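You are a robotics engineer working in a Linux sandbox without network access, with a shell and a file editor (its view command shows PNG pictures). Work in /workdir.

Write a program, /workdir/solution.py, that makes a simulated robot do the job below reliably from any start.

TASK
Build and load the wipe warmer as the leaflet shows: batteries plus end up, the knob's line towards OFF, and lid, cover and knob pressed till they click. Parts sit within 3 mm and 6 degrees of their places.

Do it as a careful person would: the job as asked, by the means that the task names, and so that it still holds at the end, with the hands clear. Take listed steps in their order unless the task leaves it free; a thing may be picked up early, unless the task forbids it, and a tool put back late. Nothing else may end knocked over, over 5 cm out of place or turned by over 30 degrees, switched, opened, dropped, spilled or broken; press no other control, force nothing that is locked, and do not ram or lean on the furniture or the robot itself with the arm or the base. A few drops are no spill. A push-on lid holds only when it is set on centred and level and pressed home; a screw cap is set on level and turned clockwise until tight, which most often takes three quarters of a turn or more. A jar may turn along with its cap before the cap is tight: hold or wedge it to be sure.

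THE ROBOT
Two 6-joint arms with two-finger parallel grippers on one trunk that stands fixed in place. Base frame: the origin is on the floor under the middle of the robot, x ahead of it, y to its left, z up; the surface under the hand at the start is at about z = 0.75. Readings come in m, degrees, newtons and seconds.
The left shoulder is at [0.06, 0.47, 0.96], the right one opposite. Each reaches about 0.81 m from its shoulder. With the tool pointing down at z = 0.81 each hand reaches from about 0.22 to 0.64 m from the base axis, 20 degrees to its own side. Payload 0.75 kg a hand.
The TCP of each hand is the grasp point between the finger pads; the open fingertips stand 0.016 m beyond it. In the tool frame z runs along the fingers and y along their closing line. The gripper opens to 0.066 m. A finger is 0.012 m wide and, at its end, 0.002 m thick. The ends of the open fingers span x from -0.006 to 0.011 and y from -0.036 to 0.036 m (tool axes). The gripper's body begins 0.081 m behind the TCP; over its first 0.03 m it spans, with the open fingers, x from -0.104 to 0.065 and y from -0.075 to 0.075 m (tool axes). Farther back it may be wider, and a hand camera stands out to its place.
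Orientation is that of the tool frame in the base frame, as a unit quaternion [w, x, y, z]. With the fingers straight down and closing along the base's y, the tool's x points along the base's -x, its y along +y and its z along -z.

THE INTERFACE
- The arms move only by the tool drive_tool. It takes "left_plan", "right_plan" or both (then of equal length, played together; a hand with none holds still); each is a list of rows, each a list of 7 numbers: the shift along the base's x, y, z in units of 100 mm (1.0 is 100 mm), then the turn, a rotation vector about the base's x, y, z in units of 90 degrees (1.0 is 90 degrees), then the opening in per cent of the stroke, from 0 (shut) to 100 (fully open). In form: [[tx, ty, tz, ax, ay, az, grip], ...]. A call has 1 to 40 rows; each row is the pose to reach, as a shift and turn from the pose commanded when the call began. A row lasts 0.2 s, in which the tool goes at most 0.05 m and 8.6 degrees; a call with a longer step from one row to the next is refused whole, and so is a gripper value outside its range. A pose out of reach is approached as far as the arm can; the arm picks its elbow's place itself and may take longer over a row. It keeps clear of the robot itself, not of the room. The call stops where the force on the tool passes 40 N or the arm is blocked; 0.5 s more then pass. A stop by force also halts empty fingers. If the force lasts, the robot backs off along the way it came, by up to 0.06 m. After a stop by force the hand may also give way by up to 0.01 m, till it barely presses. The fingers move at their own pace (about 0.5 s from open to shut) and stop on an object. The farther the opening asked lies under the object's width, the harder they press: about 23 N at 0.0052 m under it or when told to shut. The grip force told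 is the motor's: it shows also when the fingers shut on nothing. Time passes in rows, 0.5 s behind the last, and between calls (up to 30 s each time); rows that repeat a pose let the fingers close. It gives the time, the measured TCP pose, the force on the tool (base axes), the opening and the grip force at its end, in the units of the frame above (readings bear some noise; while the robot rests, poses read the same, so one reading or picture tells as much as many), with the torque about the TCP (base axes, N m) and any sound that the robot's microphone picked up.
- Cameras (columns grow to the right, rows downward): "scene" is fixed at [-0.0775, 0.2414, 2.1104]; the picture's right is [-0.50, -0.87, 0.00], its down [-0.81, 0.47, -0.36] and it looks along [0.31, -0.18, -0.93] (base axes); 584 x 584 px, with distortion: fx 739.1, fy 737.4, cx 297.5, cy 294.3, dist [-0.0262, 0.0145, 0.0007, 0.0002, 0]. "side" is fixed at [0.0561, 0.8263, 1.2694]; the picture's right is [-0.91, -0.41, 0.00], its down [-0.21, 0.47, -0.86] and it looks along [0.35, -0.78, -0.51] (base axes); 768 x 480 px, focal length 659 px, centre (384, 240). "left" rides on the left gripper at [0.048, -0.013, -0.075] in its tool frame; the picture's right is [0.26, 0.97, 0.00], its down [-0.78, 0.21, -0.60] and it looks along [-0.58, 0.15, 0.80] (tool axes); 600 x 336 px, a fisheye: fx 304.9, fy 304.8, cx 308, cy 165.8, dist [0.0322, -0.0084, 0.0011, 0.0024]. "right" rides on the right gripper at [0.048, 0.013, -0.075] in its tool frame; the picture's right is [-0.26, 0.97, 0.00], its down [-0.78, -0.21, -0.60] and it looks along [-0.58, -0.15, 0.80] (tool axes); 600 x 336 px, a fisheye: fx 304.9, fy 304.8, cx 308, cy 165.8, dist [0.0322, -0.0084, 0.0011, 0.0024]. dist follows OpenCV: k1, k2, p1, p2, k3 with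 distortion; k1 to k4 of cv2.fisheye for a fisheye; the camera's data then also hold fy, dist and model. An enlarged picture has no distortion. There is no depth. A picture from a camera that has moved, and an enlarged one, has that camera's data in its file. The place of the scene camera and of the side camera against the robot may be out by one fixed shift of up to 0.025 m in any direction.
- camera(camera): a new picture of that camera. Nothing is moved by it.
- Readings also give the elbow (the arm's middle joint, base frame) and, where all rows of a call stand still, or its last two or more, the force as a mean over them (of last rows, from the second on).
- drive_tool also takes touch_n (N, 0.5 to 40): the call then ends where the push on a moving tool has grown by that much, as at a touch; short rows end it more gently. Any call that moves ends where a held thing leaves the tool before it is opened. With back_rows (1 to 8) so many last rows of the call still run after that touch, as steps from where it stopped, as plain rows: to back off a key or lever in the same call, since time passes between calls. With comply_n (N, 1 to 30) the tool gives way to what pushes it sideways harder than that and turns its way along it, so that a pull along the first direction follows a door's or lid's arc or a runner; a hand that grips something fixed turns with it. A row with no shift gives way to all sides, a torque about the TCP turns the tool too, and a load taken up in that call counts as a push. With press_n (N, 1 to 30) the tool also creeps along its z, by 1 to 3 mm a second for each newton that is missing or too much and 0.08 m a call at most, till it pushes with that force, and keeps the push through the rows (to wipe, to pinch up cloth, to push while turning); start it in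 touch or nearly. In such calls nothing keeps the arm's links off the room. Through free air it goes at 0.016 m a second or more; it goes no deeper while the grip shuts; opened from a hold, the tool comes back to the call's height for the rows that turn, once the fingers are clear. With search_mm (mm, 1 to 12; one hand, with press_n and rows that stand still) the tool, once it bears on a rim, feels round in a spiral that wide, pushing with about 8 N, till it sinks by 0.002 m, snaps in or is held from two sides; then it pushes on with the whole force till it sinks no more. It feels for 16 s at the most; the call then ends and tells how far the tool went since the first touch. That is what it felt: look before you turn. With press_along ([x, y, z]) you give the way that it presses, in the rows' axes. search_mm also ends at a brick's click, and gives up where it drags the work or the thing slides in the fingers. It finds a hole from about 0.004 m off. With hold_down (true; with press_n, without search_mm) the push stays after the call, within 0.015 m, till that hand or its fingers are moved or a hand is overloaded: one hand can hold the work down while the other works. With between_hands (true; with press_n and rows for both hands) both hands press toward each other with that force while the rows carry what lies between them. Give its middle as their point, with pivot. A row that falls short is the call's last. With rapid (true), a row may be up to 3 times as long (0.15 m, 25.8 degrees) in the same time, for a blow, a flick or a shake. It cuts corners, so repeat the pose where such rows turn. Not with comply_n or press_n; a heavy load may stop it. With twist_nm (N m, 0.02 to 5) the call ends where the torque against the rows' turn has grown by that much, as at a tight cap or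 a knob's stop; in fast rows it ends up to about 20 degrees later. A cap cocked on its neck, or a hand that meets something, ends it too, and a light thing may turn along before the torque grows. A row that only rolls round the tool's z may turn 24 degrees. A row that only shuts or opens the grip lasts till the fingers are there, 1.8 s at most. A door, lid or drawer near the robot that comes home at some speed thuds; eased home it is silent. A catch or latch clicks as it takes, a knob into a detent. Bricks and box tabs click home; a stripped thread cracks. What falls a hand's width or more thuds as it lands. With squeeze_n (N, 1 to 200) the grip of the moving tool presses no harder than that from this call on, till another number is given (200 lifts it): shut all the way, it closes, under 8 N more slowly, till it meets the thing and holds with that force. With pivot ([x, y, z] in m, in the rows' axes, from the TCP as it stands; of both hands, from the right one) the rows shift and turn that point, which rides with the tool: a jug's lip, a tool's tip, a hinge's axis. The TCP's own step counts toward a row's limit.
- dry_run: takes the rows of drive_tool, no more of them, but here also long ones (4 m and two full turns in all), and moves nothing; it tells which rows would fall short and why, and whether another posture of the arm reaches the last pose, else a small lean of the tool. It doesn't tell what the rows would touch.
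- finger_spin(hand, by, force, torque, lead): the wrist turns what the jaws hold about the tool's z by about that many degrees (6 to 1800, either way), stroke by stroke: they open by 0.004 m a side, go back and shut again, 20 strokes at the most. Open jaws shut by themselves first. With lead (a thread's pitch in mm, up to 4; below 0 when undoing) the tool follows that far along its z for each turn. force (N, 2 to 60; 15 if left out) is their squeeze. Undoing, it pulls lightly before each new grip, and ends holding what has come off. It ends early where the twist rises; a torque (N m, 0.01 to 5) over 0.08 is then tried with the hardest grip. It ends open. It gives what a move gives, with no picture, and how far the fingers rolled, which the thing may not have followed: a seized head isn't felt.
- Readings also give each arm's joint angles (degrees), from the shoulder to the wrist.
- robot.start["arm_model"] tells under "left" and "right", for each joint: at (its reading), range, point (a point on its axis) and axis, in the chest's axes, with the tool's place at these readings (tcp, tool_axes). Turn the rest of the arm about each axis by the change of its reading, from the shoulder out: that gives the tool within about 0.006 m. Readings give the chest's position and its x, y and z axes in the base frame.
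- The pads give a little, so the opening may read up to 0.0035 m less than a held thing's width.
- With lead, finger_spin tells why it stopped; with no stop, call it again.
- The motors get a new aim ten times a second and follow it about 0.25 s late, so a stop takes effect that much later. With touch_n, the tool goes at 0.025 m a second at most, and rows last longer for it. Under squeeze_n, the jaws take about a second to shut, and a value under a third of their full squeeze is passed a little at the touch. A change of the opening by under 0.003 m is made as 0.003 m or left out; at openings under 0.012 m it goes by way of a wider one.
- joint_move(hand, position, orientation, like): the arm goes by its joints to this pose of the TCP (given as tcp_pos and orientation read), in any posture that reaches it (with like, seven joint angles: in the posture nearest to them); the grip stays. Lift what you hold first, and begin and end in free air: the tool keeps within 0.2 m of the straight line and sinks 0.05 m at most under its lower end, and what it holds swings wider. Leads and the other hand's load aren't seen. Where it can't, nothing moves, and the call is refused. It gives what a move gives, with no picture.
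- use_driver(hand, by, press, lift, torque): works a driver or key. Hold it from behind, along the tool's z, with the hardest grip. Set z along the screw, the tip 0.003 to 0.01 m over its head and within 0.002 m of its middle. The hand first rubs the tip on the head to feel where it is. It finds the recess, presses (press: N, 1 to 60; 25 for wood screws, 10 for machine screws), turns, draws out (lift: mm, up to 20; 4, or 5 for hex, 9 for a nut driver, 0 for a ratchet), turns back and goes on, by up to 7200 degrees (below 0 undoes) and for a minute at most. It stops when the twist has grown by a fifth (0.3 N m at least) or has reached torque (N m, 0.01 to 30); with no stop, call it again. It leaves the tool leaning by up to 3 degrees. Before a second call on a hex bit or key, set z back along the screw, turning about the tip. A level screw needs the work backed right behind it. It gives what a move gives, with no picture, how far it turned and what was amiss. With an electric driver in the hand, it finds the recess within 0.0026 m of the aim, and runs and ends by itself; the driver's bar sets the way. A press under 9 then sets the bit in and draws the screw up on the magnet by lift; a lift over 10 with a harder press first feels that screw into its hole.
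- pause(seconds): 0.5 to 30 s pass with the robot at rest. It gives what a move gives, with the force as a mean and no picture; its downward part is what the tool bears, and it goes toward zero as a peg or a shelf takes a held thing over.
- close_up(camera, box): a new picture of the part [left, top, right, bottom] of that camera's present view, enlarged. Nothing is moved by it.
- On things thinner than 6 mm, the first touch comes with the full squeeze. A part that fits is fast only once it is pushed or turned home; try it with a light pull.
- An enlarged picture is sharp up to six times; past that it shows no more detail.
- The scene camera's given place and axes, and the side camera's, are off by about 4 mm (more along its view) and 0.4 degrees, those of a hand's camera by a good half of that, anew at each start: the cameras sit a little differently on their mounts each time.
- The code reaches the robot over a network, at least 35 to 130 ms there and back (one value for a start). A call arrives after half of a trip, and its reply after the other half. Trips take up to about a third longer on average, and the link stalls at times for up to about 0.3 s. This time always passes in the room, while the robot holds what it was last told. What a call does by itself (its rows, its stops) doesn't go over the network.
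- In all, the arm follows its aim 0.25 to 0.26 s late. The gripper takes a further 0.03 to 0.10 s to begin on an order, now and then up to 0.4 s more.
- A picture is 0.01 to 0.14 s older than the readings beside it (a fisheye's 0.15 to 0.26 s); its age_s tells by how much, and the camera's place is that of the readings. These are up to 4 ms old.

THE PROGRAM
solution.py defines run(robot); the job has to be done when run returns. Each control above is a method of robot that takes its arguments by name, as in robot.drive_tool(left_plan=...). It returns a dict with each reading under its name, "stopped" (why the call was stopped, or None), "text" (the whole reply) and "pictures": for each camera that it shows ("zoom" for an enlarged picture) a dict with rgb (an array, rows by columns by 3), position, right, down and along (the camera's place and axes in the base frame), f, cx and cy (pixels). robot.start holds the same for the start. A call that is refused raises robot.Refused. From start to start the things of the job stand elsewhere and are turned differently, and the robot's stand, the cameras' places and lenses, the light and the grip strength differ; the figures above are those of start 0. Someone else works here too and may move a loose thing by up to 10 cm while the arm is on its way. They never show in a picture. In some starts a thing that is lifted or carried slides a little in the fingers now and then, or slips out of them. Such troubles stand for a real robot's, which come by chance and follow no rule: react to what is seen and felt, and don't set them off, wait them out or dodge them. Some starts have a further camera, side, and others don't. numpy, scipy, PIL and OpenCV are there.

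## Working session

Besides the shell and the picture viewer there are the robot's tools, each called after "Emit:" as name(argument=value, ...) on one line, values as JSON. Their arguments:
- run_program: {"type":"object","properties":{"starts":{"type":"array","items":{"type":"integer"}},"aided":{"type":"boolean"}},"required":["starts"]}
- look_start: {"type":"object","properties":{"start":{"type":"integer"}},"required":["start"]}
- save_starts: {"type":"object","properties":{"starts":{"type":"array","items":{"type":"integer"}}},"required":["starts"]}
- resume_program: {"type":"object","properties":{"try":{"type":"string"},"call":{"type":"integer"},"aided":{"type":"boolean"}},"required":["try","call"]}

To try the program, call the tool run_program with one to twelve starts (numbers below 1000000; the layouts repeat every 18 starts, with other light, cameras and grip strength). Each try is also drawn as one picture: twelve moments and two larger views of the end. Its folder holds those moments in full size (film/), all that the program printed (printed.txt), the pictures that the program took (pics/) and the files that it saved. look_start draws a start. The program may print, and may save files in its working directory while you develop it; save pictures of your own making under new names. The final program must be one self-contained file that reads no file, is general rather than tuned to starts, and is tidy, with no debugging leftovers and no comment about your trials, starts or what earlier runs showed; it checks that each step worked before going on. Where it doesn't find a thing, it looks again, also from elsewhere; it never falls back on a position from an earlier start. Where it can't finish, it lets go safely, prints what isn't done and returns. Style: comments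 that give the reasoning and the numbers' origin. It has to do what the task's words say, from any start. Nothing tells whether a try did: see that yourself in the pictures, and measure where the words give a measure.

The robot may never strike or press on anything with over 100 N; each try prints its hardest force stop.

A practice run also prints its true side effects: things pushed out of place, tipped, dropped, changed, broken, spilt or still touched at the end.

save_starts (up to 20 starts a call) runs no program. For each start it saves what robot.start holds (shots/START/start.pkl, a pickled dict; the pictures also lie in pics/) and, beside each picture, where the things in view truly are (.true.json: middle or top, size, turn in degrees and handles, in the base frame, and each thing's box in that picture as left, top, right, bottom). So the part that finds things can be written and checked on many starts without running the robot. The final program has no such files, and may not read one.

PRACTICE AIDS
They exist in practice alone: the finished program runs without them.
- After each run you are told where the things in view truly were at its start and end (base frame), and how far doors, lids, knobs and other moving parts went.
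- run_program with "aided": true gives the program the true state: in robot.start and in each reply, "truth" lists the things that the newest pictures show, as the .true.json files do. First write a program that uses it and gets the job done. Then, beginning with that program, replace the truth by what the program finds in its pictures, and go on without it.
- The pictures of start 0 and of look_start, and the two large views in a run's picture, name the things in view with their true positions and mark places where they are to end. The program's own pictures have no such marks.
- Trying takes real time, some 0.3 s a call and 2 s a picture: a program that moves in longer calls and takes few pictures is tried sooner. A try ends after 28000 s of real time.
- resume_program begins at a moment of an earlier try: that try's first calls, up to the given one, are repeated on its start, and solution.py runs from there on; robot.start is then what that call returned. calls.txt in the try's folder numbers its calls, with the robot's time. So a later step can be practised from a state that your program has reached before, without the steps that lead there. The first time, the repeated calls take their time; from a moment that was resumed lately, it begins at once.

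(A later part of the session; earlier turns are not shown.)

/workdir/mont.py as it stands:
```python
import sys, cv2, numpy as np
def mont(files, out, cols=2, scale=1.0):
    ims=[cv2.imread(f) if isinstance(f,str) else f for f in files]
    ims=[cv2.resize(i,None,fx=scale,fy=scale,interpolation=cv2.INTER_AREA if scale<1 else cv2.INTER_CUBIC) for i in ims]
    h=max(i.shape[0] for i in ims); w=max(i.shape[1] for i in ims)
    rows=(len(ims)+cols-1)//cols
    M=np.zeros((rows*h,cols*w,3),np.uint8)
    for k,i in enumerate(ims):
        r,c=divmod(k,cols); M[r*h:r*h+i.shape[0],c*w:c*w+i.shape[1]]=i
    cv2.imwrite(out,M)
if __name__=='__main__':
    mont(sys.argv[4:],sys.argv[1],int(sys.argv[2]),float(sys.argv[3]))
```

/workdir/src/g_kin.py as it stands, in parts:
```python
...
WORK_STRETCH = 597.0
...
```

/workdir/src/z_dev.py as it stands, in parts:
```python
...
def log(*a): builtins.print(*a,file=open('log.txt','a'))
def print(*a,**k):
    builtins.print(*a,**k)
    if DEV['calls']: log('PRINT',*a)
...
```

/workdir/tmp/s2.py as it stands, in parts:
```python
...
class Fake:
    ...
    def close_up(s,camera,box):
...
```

```bash
cd /workdir && sed -n '1p;10,75p' runs/012_start50/log.txt | cut -c1-170
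```

```text
c4 5s v001 findh [0.89, 0.35, 0.51, 0.35]
c22 70s calibrated 4.19 [ 0.1 0. 0.5 -0.2 -2.6 3.8] [-0.8 0.9 -0.9 1.4 -0.5 -1.1] [ 5.7 8.9 -3.4 0.3 -0.1 0.1]
c25 70s found [] 0.95 2 1
c25 70s == slide right [ -3.4 -53.8 53. ] 10.00 [-140. 10. 0. 0. 0. 0.]
c27 90s v010 hous 0.83 422.07 [-0.1 -1.5 -0.8 -0. 0.1 -0.1]
c31 96s v011 hous 0.84 192.40 [-1.1 -0.6 0.1 -0.1 -0.4 0.5]
c31 96s haul 2 [-14.1 4.7 -0. ] -0.48 8.40 [13.5 9.8 2. ] [-12.2 6.1 7.6 -0.1 0.5 0.5] T[0.523, -0.049, 0.788] -98.0 0
c33 97s v012 hous 0.85 193.18 [-0.5 0.4 -0.1 -0. -0.1 -0.2]
c33 97s haul 3 [-9.9 9.7 0.8] -0.31 8.60 [14.4 7.8 3.8] [-20.5 13.6 6.1 0.1 0.8 1. ] T[0.509, -0.055, 0.788] -99.0 0
c35 98s v013 hous 0.85 196.89 [-0.5 0.9 -0.1 -0. -0.3 0.3]
c35 98s haul 4 [-11.8 9.9 0.7] -0.61 8.60 [14.6 5.4 3.5] [-29.3 20.1 4.9 0.7 1.3 1.9] T[0.5, -0.055, 0.788] -99.0 0
c37 100s v014 hous 0.87 198.90 [-0.6 0.4 -0.4 -0.1 -0.5 0.2]
c37 100s haul 5 [-11.5 9. 0.7] -0.81 8.60 [15.4 3.4 5.6] [-36.3 24.3 4.2 0.6 1.7 2.5] T[0.49, -0.054, 0.788] -99.0 0
c41 102s v015 hous 0.85 192.90 [-1. 0.5 -0.3 0. -0.1 -0.6]
c41 102s haul 6 [-7.2 7.6 1.8] -0.11 8.40 [12.9 1.2 5.6] [-38.7 25.5 3.6 0.4 1.5 3.2] T[0.476, -0.053, 0.788] -100.0 0
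c43 103s v016 hous 0.85 194.44 [-0.2 0.3 -0.1 -0.1 -0. 0. ]
c43 103s haul 7 [-8. 5.5 0.9] -0.16 8.60 [13.3 -0.4 6.9] [-41.3 25.2 3.2 0.3 1.5 3.7] T[0.467, -0.051, 0.788] -99.0 0
c47 106s v017 hous 0.60 138.31 [ 0.5 4.7 -1.8 1.2 1.1 0.7]
c47 106s v018 hous 0.50 112.16 [-3. -5.1 1.2 2.1 2.1 3.2]
PRINT Heater plate, attempt 1: the housing is not where it was expected
c53 118s v019 findh [0.9, 0.42, 0.51, 0.57]
c55 118s found [] 0.94 2 1
c55 118s ===== heater plate left 2.32 20.00 5
c57 143s v020 part 0.94 194.74 [-3.9 0.7 0.6 0.1 -0.3 0.1]
c61 149s v021 held 0.87 110.31 [ 0.2 -0. -0.4 -0.3 0.3 0.2] 4.40
c63 153s v022 held 0.88 110.21 [-0.2 0.1 -0. 0.1 0.2 -0.3] 4.40
c63 153s v023 hous 0.89 291.54 [-1.4 -0.5 -0.3 0. -0. 0. ]
c65 155s v024 held 0.90 113.08 [ 0.1 -0.1 -0.3 0.2 0.5 -0.2] 4.40
c65 155s v025 hous 0.92 259.66 [-0.3 0.3 0.2 0.2 -0. 0.1]
c67 159s hop 0 [ 0.4 1. -8. ] [-0.5 1. 0.6] T[-38.3 -1. 54. 0. 1. ]
c68 162s down 0.44 [-4.2 4.2 4.9] T[-37.5 0.1 8. 0. 0. ]
c74 170s v026 hous 0.88 543.51 [ 0. -0.4 -0.9 -0.2 0.1 -0.1]
c74 170s v027 sits 0.85 79.66 [ 0.6 -0.2 -0.2 0.4 0.1 0.3] T[-37.5 0.1 8. 0. 0. ]
c74 170s == slide left [-73.1 -53.8 53. ] 0.00 [-60. 0. 0. 0. 0. 0.]
c76 176s v028 hous 0.85 473.41 [ 1.6 -0.2 0.4 -0.3 0.3 0.1]
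c81 183s v029 hous 0.84 289.68 [-0.8 1.5 -0.3 -0. 0.2 1.5]
c81 183s haul 2 [-11.5 -2.9 -2.4] -1.52 8.80 [ 8.8 -11.1 -0.1] [-4.2 -2.9 15.4 -0.4 -0.5 -1. ] T[0.443, -0.031, 0.788] -96.0 0
c83 184s v030 hous 0.83 286.05 [-0.8 0.4 0.4 -0. 0.2 2.1]
c83 184s haul 3 [-14.4 -8.1 -3.6] -3.66 9.20 [10.4 -9.8 -0.5] [-13.3 -7.3 12.9 -0.3 0.2 -2.3] T[0.436, -0.026, 0.788] -95.0 0
c85 186s v031 hous 0.89 305.73 [-0.5 -0.4 -0. -0.1 0.1 3.6]
c85 186s haul 3 [-12.1 -9.5 -4.6] -7.24 10.00 [10.1 -5.3 2.8] [-17.7 -11.9 11. -0.7 0.2 -3. ] T[0.434, -0.024, 0.788] -94.0 0
c87 187s v032 hous 0.93 267.17 [-0.5 -0.5 -0. -0.1 0.1 4.6]
c87 187s haul 4 [-18.3 -11.2 -5.9] -11.87 11.00 [12.4 -6.9 2.2] [-25.8 -16.4 9.2 -0.8 0.4 -3.8] T[0.429, -0.023, 0.788] -93.0 0
c89 188s v033 hous 0.93 236.98 [-0.6 -0.8 -0.3 -0. 0. 4.2]
c89 188s haul 4 [-16.6 -11.7 -6. ] -16.07 12.40 [11.1 -1. 4. ] [-30.9 -20.9 7.7 -0.8 0.5 -5.1] T[0.428, -0.022, 0.788] -92.0 0
c91 189s v034 hous 0.88 215.94 [-0.6 -1.3 -0.6 -0. -0.5 4.5]
c91 189s haul 4 [-17. -11.5 -5.9] -20.56 14.00 [7.6 6.2 3.8] [-35.3 -25.1 6.4 -0.8 0.7 -5.7] T[0.428, -0.022, 0.788] -92.0 0
c93 190s v035 hous 0.94 206.96 [-0.6 -1.5 -0.6 -0. -0.6 4.6]
c93 190s haul 4 [-15.4 -11.5 -6.4] -25.18 15.60 [5.6 6.8 2.1] [-37.1 -28.2 5.2 -1.2 0.7 -6.6] T[0.426, -0.022, 0.788] -92.0 0
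c95 190s v036 hous 0.92 198.59 [-0.6 -1.3 -0.4 -0.1 -0.5 4.5]
c95 190s haul 4 [-12.7 -9.5 -5.4] -29.68 17.60 [ 3.5 11. 4.3] [-37.3 -29.6 4.6 -1.5 0.6 -6.5] T[0.423, -0.024, 0.788] -93.0 0
c97 191s v037 hous 0.93 193.04 [-0.6 -0.7 -0.1 -0.1 -0.5 3.1]
c97 191s haul 4 [-11.2 -8.1 -4.4] -32.78 19.20 [4.6 8.4 7.1] [-37.2 -30. 4.1 -1.6 0.5 -6.8] T[0.421, -0.026, 0.788] -94.0 0
c103 200s v038 hous 0.85 474.99 [ 1.4 0.2 -0. -0.3 0.6 -0.1]
c103 200s ===== twin tub left inf 50.00 15.20
PRINT Twin tub, attempt 1: neither arm can bring the twin tub to its place
c106 208s v039 findh [0.86, 0.43, 0.52, 0.35]
c108 208s found [] 0.94 2 1
c108 208s ===== twin tub left inf 50.00 15.20
PRINT Twin tub, attempt 2: neither arm can bring the twin tub to its place
c110 208s v040 findh [0.86, 0.43, 0.52, 0.36]
c112 208s found [] 0.95 2 1
c112 208s ===== twin tub left inf 50.00 15.20
PRINT Twin tub, attempt 3: neither arm can bring the twin tub to its place
c114 208s v041 findh [0.85, 0.43, 0.53, 0.35]
c116 208s found [] 0.95 2 1
c116 208s ===== twin tub left inf 50.00 15.20
```

```bash
cd /workdir && grep -n -E 'calibrated|=====|sits|tamp|real' runs/012_start44/log.txt | cut -c1-170; grep -B5 -A3 'Press plate, att' runs/012_start44/log.txt | cut -c1-170;  grep -A22 -m1 '== slide' runs/012_start44/log.txt | cut -c1-170
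```

```text
10:c22 68s calibrated 4.28 [ 0.4 0.1 -0.2 -1.5 0.4 4.2] [-0.9 0.4 -0.3 1.2 1.7 0. ] [-15.3 -0.4 -13.2 0.2 -0. -0.3]
12:c25 68s ===== heater plate left 0.09 0.00 5
22:c46 119s v017 sits 0.89 107.65 [-0.4 0.6 -0.5 -0. -0.1 0.2] T[ -37. 0.7 8. -180. 0. ]
23:c46 119s ===== twin tub left 0.09 0.00 15.20
33:c69 159s v025 sits 0.80 328.90 [-0.2 -0.4 0.7 -1.1 -0.7 -0.8] T[ -38. -0.3 12. -180. 0. ]
34:c69 159s ===== wipe stack left 0.72 0.00 53
43:c87 192s tamp 0.16 [-0.2 -0.8 4.1] T[ -72.1 0.5 16. -180. 0. ]
45:c91 197s v033 sits 0.99 55.12 [-0.6 1.2 -0.8 -0. 0.2 -0.1] T[ -72.1 0.5 16. -180. 0. ]
46:c91 197s ===== wipe stack left 0.68 0.00 53
55:c115 238s tamp 0.34 [ 0.2 -0.1 3.8] T[ -1. 1. 16. -180. 0.] [ -72.1 0.5 16. -180. 0. ]
57:c119 242s v041 sits 1.00 54.27 [ 0. 2.2 -0.8 -0. 0. -0. ] T[ -1. 1. 16. -180. 0.] [ -72.1 0.5 16. -180. 0. ]
58:c119 242s ===== press plate right 1.44 10.00 44
68:c142 285s v049 sits 0.96 98.26 [ 0.2 0.5 -0.1 -0.3 0.6 -0.1] T[ -73.1 0.5 46. -180. 0. ]
69:c142 285s ===== press plate right 5.57 25.00 44
74:c154 308s ===== press plate right 5.68 25.00 44
84:c178 370s v059 sits 0.99 119.43 [-0. 0.8 -0.9 -0.3 0.1 -0.4] T[-2. -0.1 46. 0. 0. ] [ -73.1 0.5 46. -180. 0. ]
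121:real 695.6537370681763
c136 278s down 0.47 [-6.8 -8.7 3. ] T[ -73.1 0.5 46. -180. 0. ]
c142 285s v048 hous 0.87 587.00 [-0. 0.2 -0.4 -0.1 0.1 -0. ]
c142 285s v049 sits 0.96 98.26 [ 0.2 0.5 -0.1 -0.3 0.6 -0.1] T[ -73.1 0.5 46. -180. 0. ]
c142 285s ===== press plate right 5.57 25.00 44
c144 292s v050 part 0.97 166.69 [-3.1 1.2 -0.6 -0.5 -0.6 -0.2]
PRINT Press plate, attempt 1: the fingers closed to 0.0 mm, not to 44.0
c152 308s v051 findh [0.87, 0.51, 0.39, 0.38]
c154 308s found [] 0.92 2 1
c154 308s ===== press plate right 5.68 25.00 44
c178 370s == slide left [ -2.9 -52.3 53. ] 0.00 [ 0. -90. 0. 0. 0. 100.]
c181 387s v060 hous 0.85 638.85 [-0.3 -1.3 1. 0.1 -0.4 0.2]
c185 397s v061 hous 0.31 108.51 [ 0.1 4.1 -1. 0.4 -0.4 -1.5]
c185 397s v062 hous 0.33 124.44 [ 7.4 -1.4 0.1 0.4 0.7 -7.2]
PRINT Lid, attempt 1: the housing is not where it was expected
c191 411s v063 findh [0.88, 0.53, 0.4, 0.54]
c193 411s found [] 0.92 2 1
c193 411s == slide left [ -2.9 -52.3 53. ] 0.00 [ 0. -90. 0. 0. 0. 100.]
c195 438s v064 hous 0.85 637.86 [ 0.1 -0.2 1.3 0.1 -0.6 -0.3]
c201 451s v065 hous 0.34 117.62 [-0.7 3.9 -1.2 1.3 -0.5 -1.9]
c201 451s v066 hous 0.34 119.67 [ 6.8 -1.9 1. 0.8 -0. -7.2]
PRINT Lid, attempt 2: the housing is not where it was expected
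c207 464s v067 findh [0.88, 0.54, 0.41, 0.54]
c209 464s found [] 0.92 2 1
c209 464s == slide left [ -2.9 -52.3 53. ] 0.00 [ 0. -90. 0. 0. 0. 100.]
c211 490s v068 hous 0.85 637.42 [ 0.1 -0.7 1.2 0.1 -0.6 -0.4]
c217 503s v069 hous 0.73 218.51 [-1.4 0.7 -1.2 -0.3 0.4 -5. ]
c217 503s haul 1 [4.1 0.5 7.2] 5.00 12.10 [ 7.6 -8.2 0.1] [ 5.7 2.2 16. -1.1 -0.8 2.1] T[0.406, 0.107, 0.788] 91.0 0
c219 505s v070 hous 0.23 81.20 [-2.4 2.5 -1.7 -0.3 -0.3 0.8]
c219 505s v071 hous 0.25 101.71 [-2.5 7. -3.5 1.3 -0.1 5.3]
PRINT Lid, attempt 3: the housing is not where it was expected
c225 518s v072 findh [0.89, 0.54, 0.43, 0.55]
c227 518s found [] 0.91 2 1
```

```bash
cd /workdir
python3 mont.py tmp/m.png 3 0.75 runs/012_start50/v01[67]_*.jpg runs/012_start50/v037*.jpg runs/012_start44/v05[0]*.jpg runs/012_start44/v061*.jpg runs/012_start44/v069*.jpg; sed -n 143,150p runs/012_start44/calls.txt | cut -c1-250; sed -n 75,78p runs/012_start44/log.txt
```

```text
143 292.1 s drive_tool
144 292.2 s close_up
145 295.3 s drive_tool
146 296.5 s drive_tool
147 297.9 s drive_tool
148 299.1 s drive_tool
149 300.9 s drive_tool
150 307.5 s drive_tool
c156 334s v052 part 0.98 168.28 [-3.2 -0.1 -1.2 -0.4 -0.6 -0.4]
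c160 340s v053 held 0.95 149.22 [ 1.6 -0. -1.4 -0.1 -0.5 -0. ] 43.30
c163 350s v054 held 0.95 150.31 [ 0.1 0.2 0.4 -0.1 -0.6 -0.4] 43.30
c163 350s v055 hous 0.94 605.63 [ 0.1 1.3 0.1 0.5 -0.1 -0.5]
```

View /workdir/tmp/m.png

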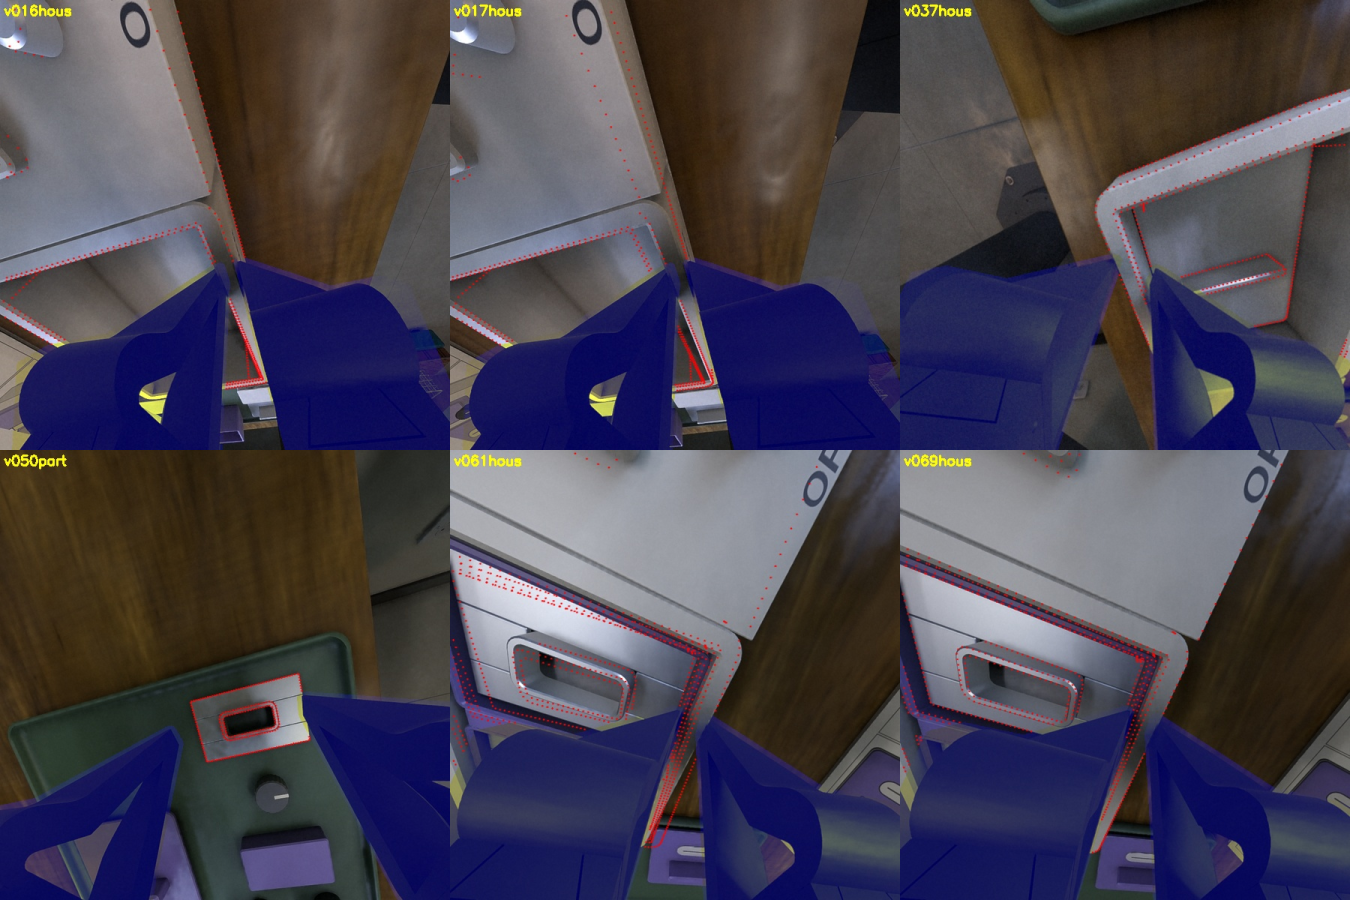

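```bash
cd /workdir && cat > solution.py <<'E'
import cv2
def run(robot):
    def pic(n):
        r=robot.close_up(camera='right',box=[60,0,540,160]); cv2.imwrite(f'x{n}.png',r['pictures']['zoom']['rgb'][...,::-1])
        print(n,r.get('right_grip_width'),r.get('right_tcp_pos'),[(t['centre'],t['tilt']) for t in r['truth'] if t['name']=='press plate'])
    print(robot.start['right_grip_width'],robot.start['right_tcp_pos'])
    r=robot.drive_tool(right_plan=[[0,0,0,0,0,0,0]]*2); print(r['right_grip_width'],r['right_tcp_pos'],r['right_finger_force'])
    pic(0)
    for n in (1,3):
        r=robot.drive_tool(right_plan=[[0,0,0,0,0,0,91]]*2); print(r['right_grip_width']); pic(n)
        r=robot.drive_tool(right_plan=[[0,0,0,0,0,0,0]]*2); print(r['right_grip_width']); pic(n+1)
    for d in (.03,.06,.09,.12,.15,.2):
        print(d,robot.dry_run(right_plan=[[d*.93,d*.37,0,0,0,0,0]])['text'][:200])
    print(r['right_joint angles'])
E
```

```text
(no output)
```

Emit:
resume_program(try="012_start44", call=145, aided=true)

```text
start 44: the program ran to its end; ended at 303 s after 16 calls; force stops 0; side effects: none; picture: runs/013_start44/film.png
truly, at the start (base frame, m): warmer housing middle [0.41, 0.105, 0.788], turned 88.0 degrees; heater plate middle [0.31, 0.468, 0.767], turned -79.0 degrees; twin tub middle [0.447, 0.495, 0.776], turned -79.0 degrees; wipe stack middle [0.335, 0.338, 0.769], turned -79.0 degrees; press plate middle [0.433, -0.281, 0.761], turned -80.0 degrees; wipe stack middle [0.472, 0.365, 0.769], turned -79.0 degrees; press plate middle [0.571, -0.255, 0.761], turned -80.0 degrees; battery middle [0.365, -0.102, 0.779], turned -80.0 degrees; battery middle [0.428, -0.09, 0.779], turned -80.0 degrees; warmer lid middle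 [0.548, -0.121, 0.77], turned -80.0 degrees; battery cover middle [0.405, -0.158, 0.764], turned -80.0 degrees; heat knob middle [0.417, -0.22, 0.763], turned -80.0 degrees; parts tray middle [0.486, -0.181, 0.757], turned -80.0 degrees; parts tray middle [0.388, 0.432, 0.757], turned -79.0 degrees; wipe warmer leaflet middle [0.69, 0.185, 0.883], turned -79.0 degrees
truly, at the end (base frame, m): warmer housing middle [0.41, 0.105, 0.788], turned 88.0 degrees; heater plate middle [0.408, 0.068, 0.771], turned -92.0 degrees; twin tub middle [0.408, 0.067, 0.784], turned -92.0 degrees; wipe stack middle [0.41, 0.103, 0.781], turned -92.0 degrees; press plate middle [0.492, -0.264, 0.761], turned -80.0 degrees; wipe stack middle [0.407, 0.032, 0.781], turned -92.0 degrees; press plate middle [0.407, 0.032, 0.803], turned -92.0 degrees; battery middle [0.365, -0.102, 0.779], turned -80.0 degrees; battery middle [0.428, -0.09, 0.779], turned -80.0 degrees; warmer lid middle [0.548, -0.121, 0.77], turned -80.0 degrees; battery cover middle [0.405, -0.158, 0.764], turned -80.0 degrees; heat knob middle [0.417, -0.22, 0.763], turned -80.0 degrees; parts tray middle [0.486, -0.181, 0.757], turned -80.0 degrees; wet wipe middle [0.768, -0.091, 0.759], its own corners [[0.776, -0.07, 0.756], [0.806, -0.041, 0.753], [0.729, -0.146, 0.772], [0.74, -0.157, 0.75]], 27% lying open; wet wipes pack middle [0.861, -0.32, 0.768]; fresh wet wipe middle [0.868, -0.323, 0.775], its own corners [[0.808, -0.386, 0.766], [0.808, -0.386, 0.767], [0.954, -0.324, 0.776], [0.954, -0.324, 0.776]], 54% lying open
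truly, parts that move: yellow bottle lid turns from 0 (shut) to 150 (open) degrees: -0 at the start, -0 to -0 on the way, -0 at the end
0.0601 [0.4308, -0.2641, 0.7738]
0.0 [0.4306, -0.2639, 0.7737] 25.7
0 None None [([0.492, -0.264, 0.761], 0), ([0.407, 0.032, 0.803], 0)]
0.0601
1 None None [([0.492, -0.264, 0.761], 0), ([0.407, 0.032, 0.803], 0)]
0.0
2 None None [([0.492, -0.264, 0.761], 0), ([0.407, 0.032, 0.803], 0)]
0.0596
3 None None [([0.492, -0.264, 0.761], 0), ([0.407, 0.032, 0.803], 0)]
0.0
4 None None [([0.492, -0.264, 0.761], 0), ([0.407, 0.032, 0.803], 0)]
0.03 every row is in reach
0.06 every row is in reach
0.09 every row is in reach
0.12 every row is in reach
0.15 every row is in reach
0.2 every row is in reach
[39.7, 37.9, 0.0, 95.4, -27.1, 59.8, -45.5]
```

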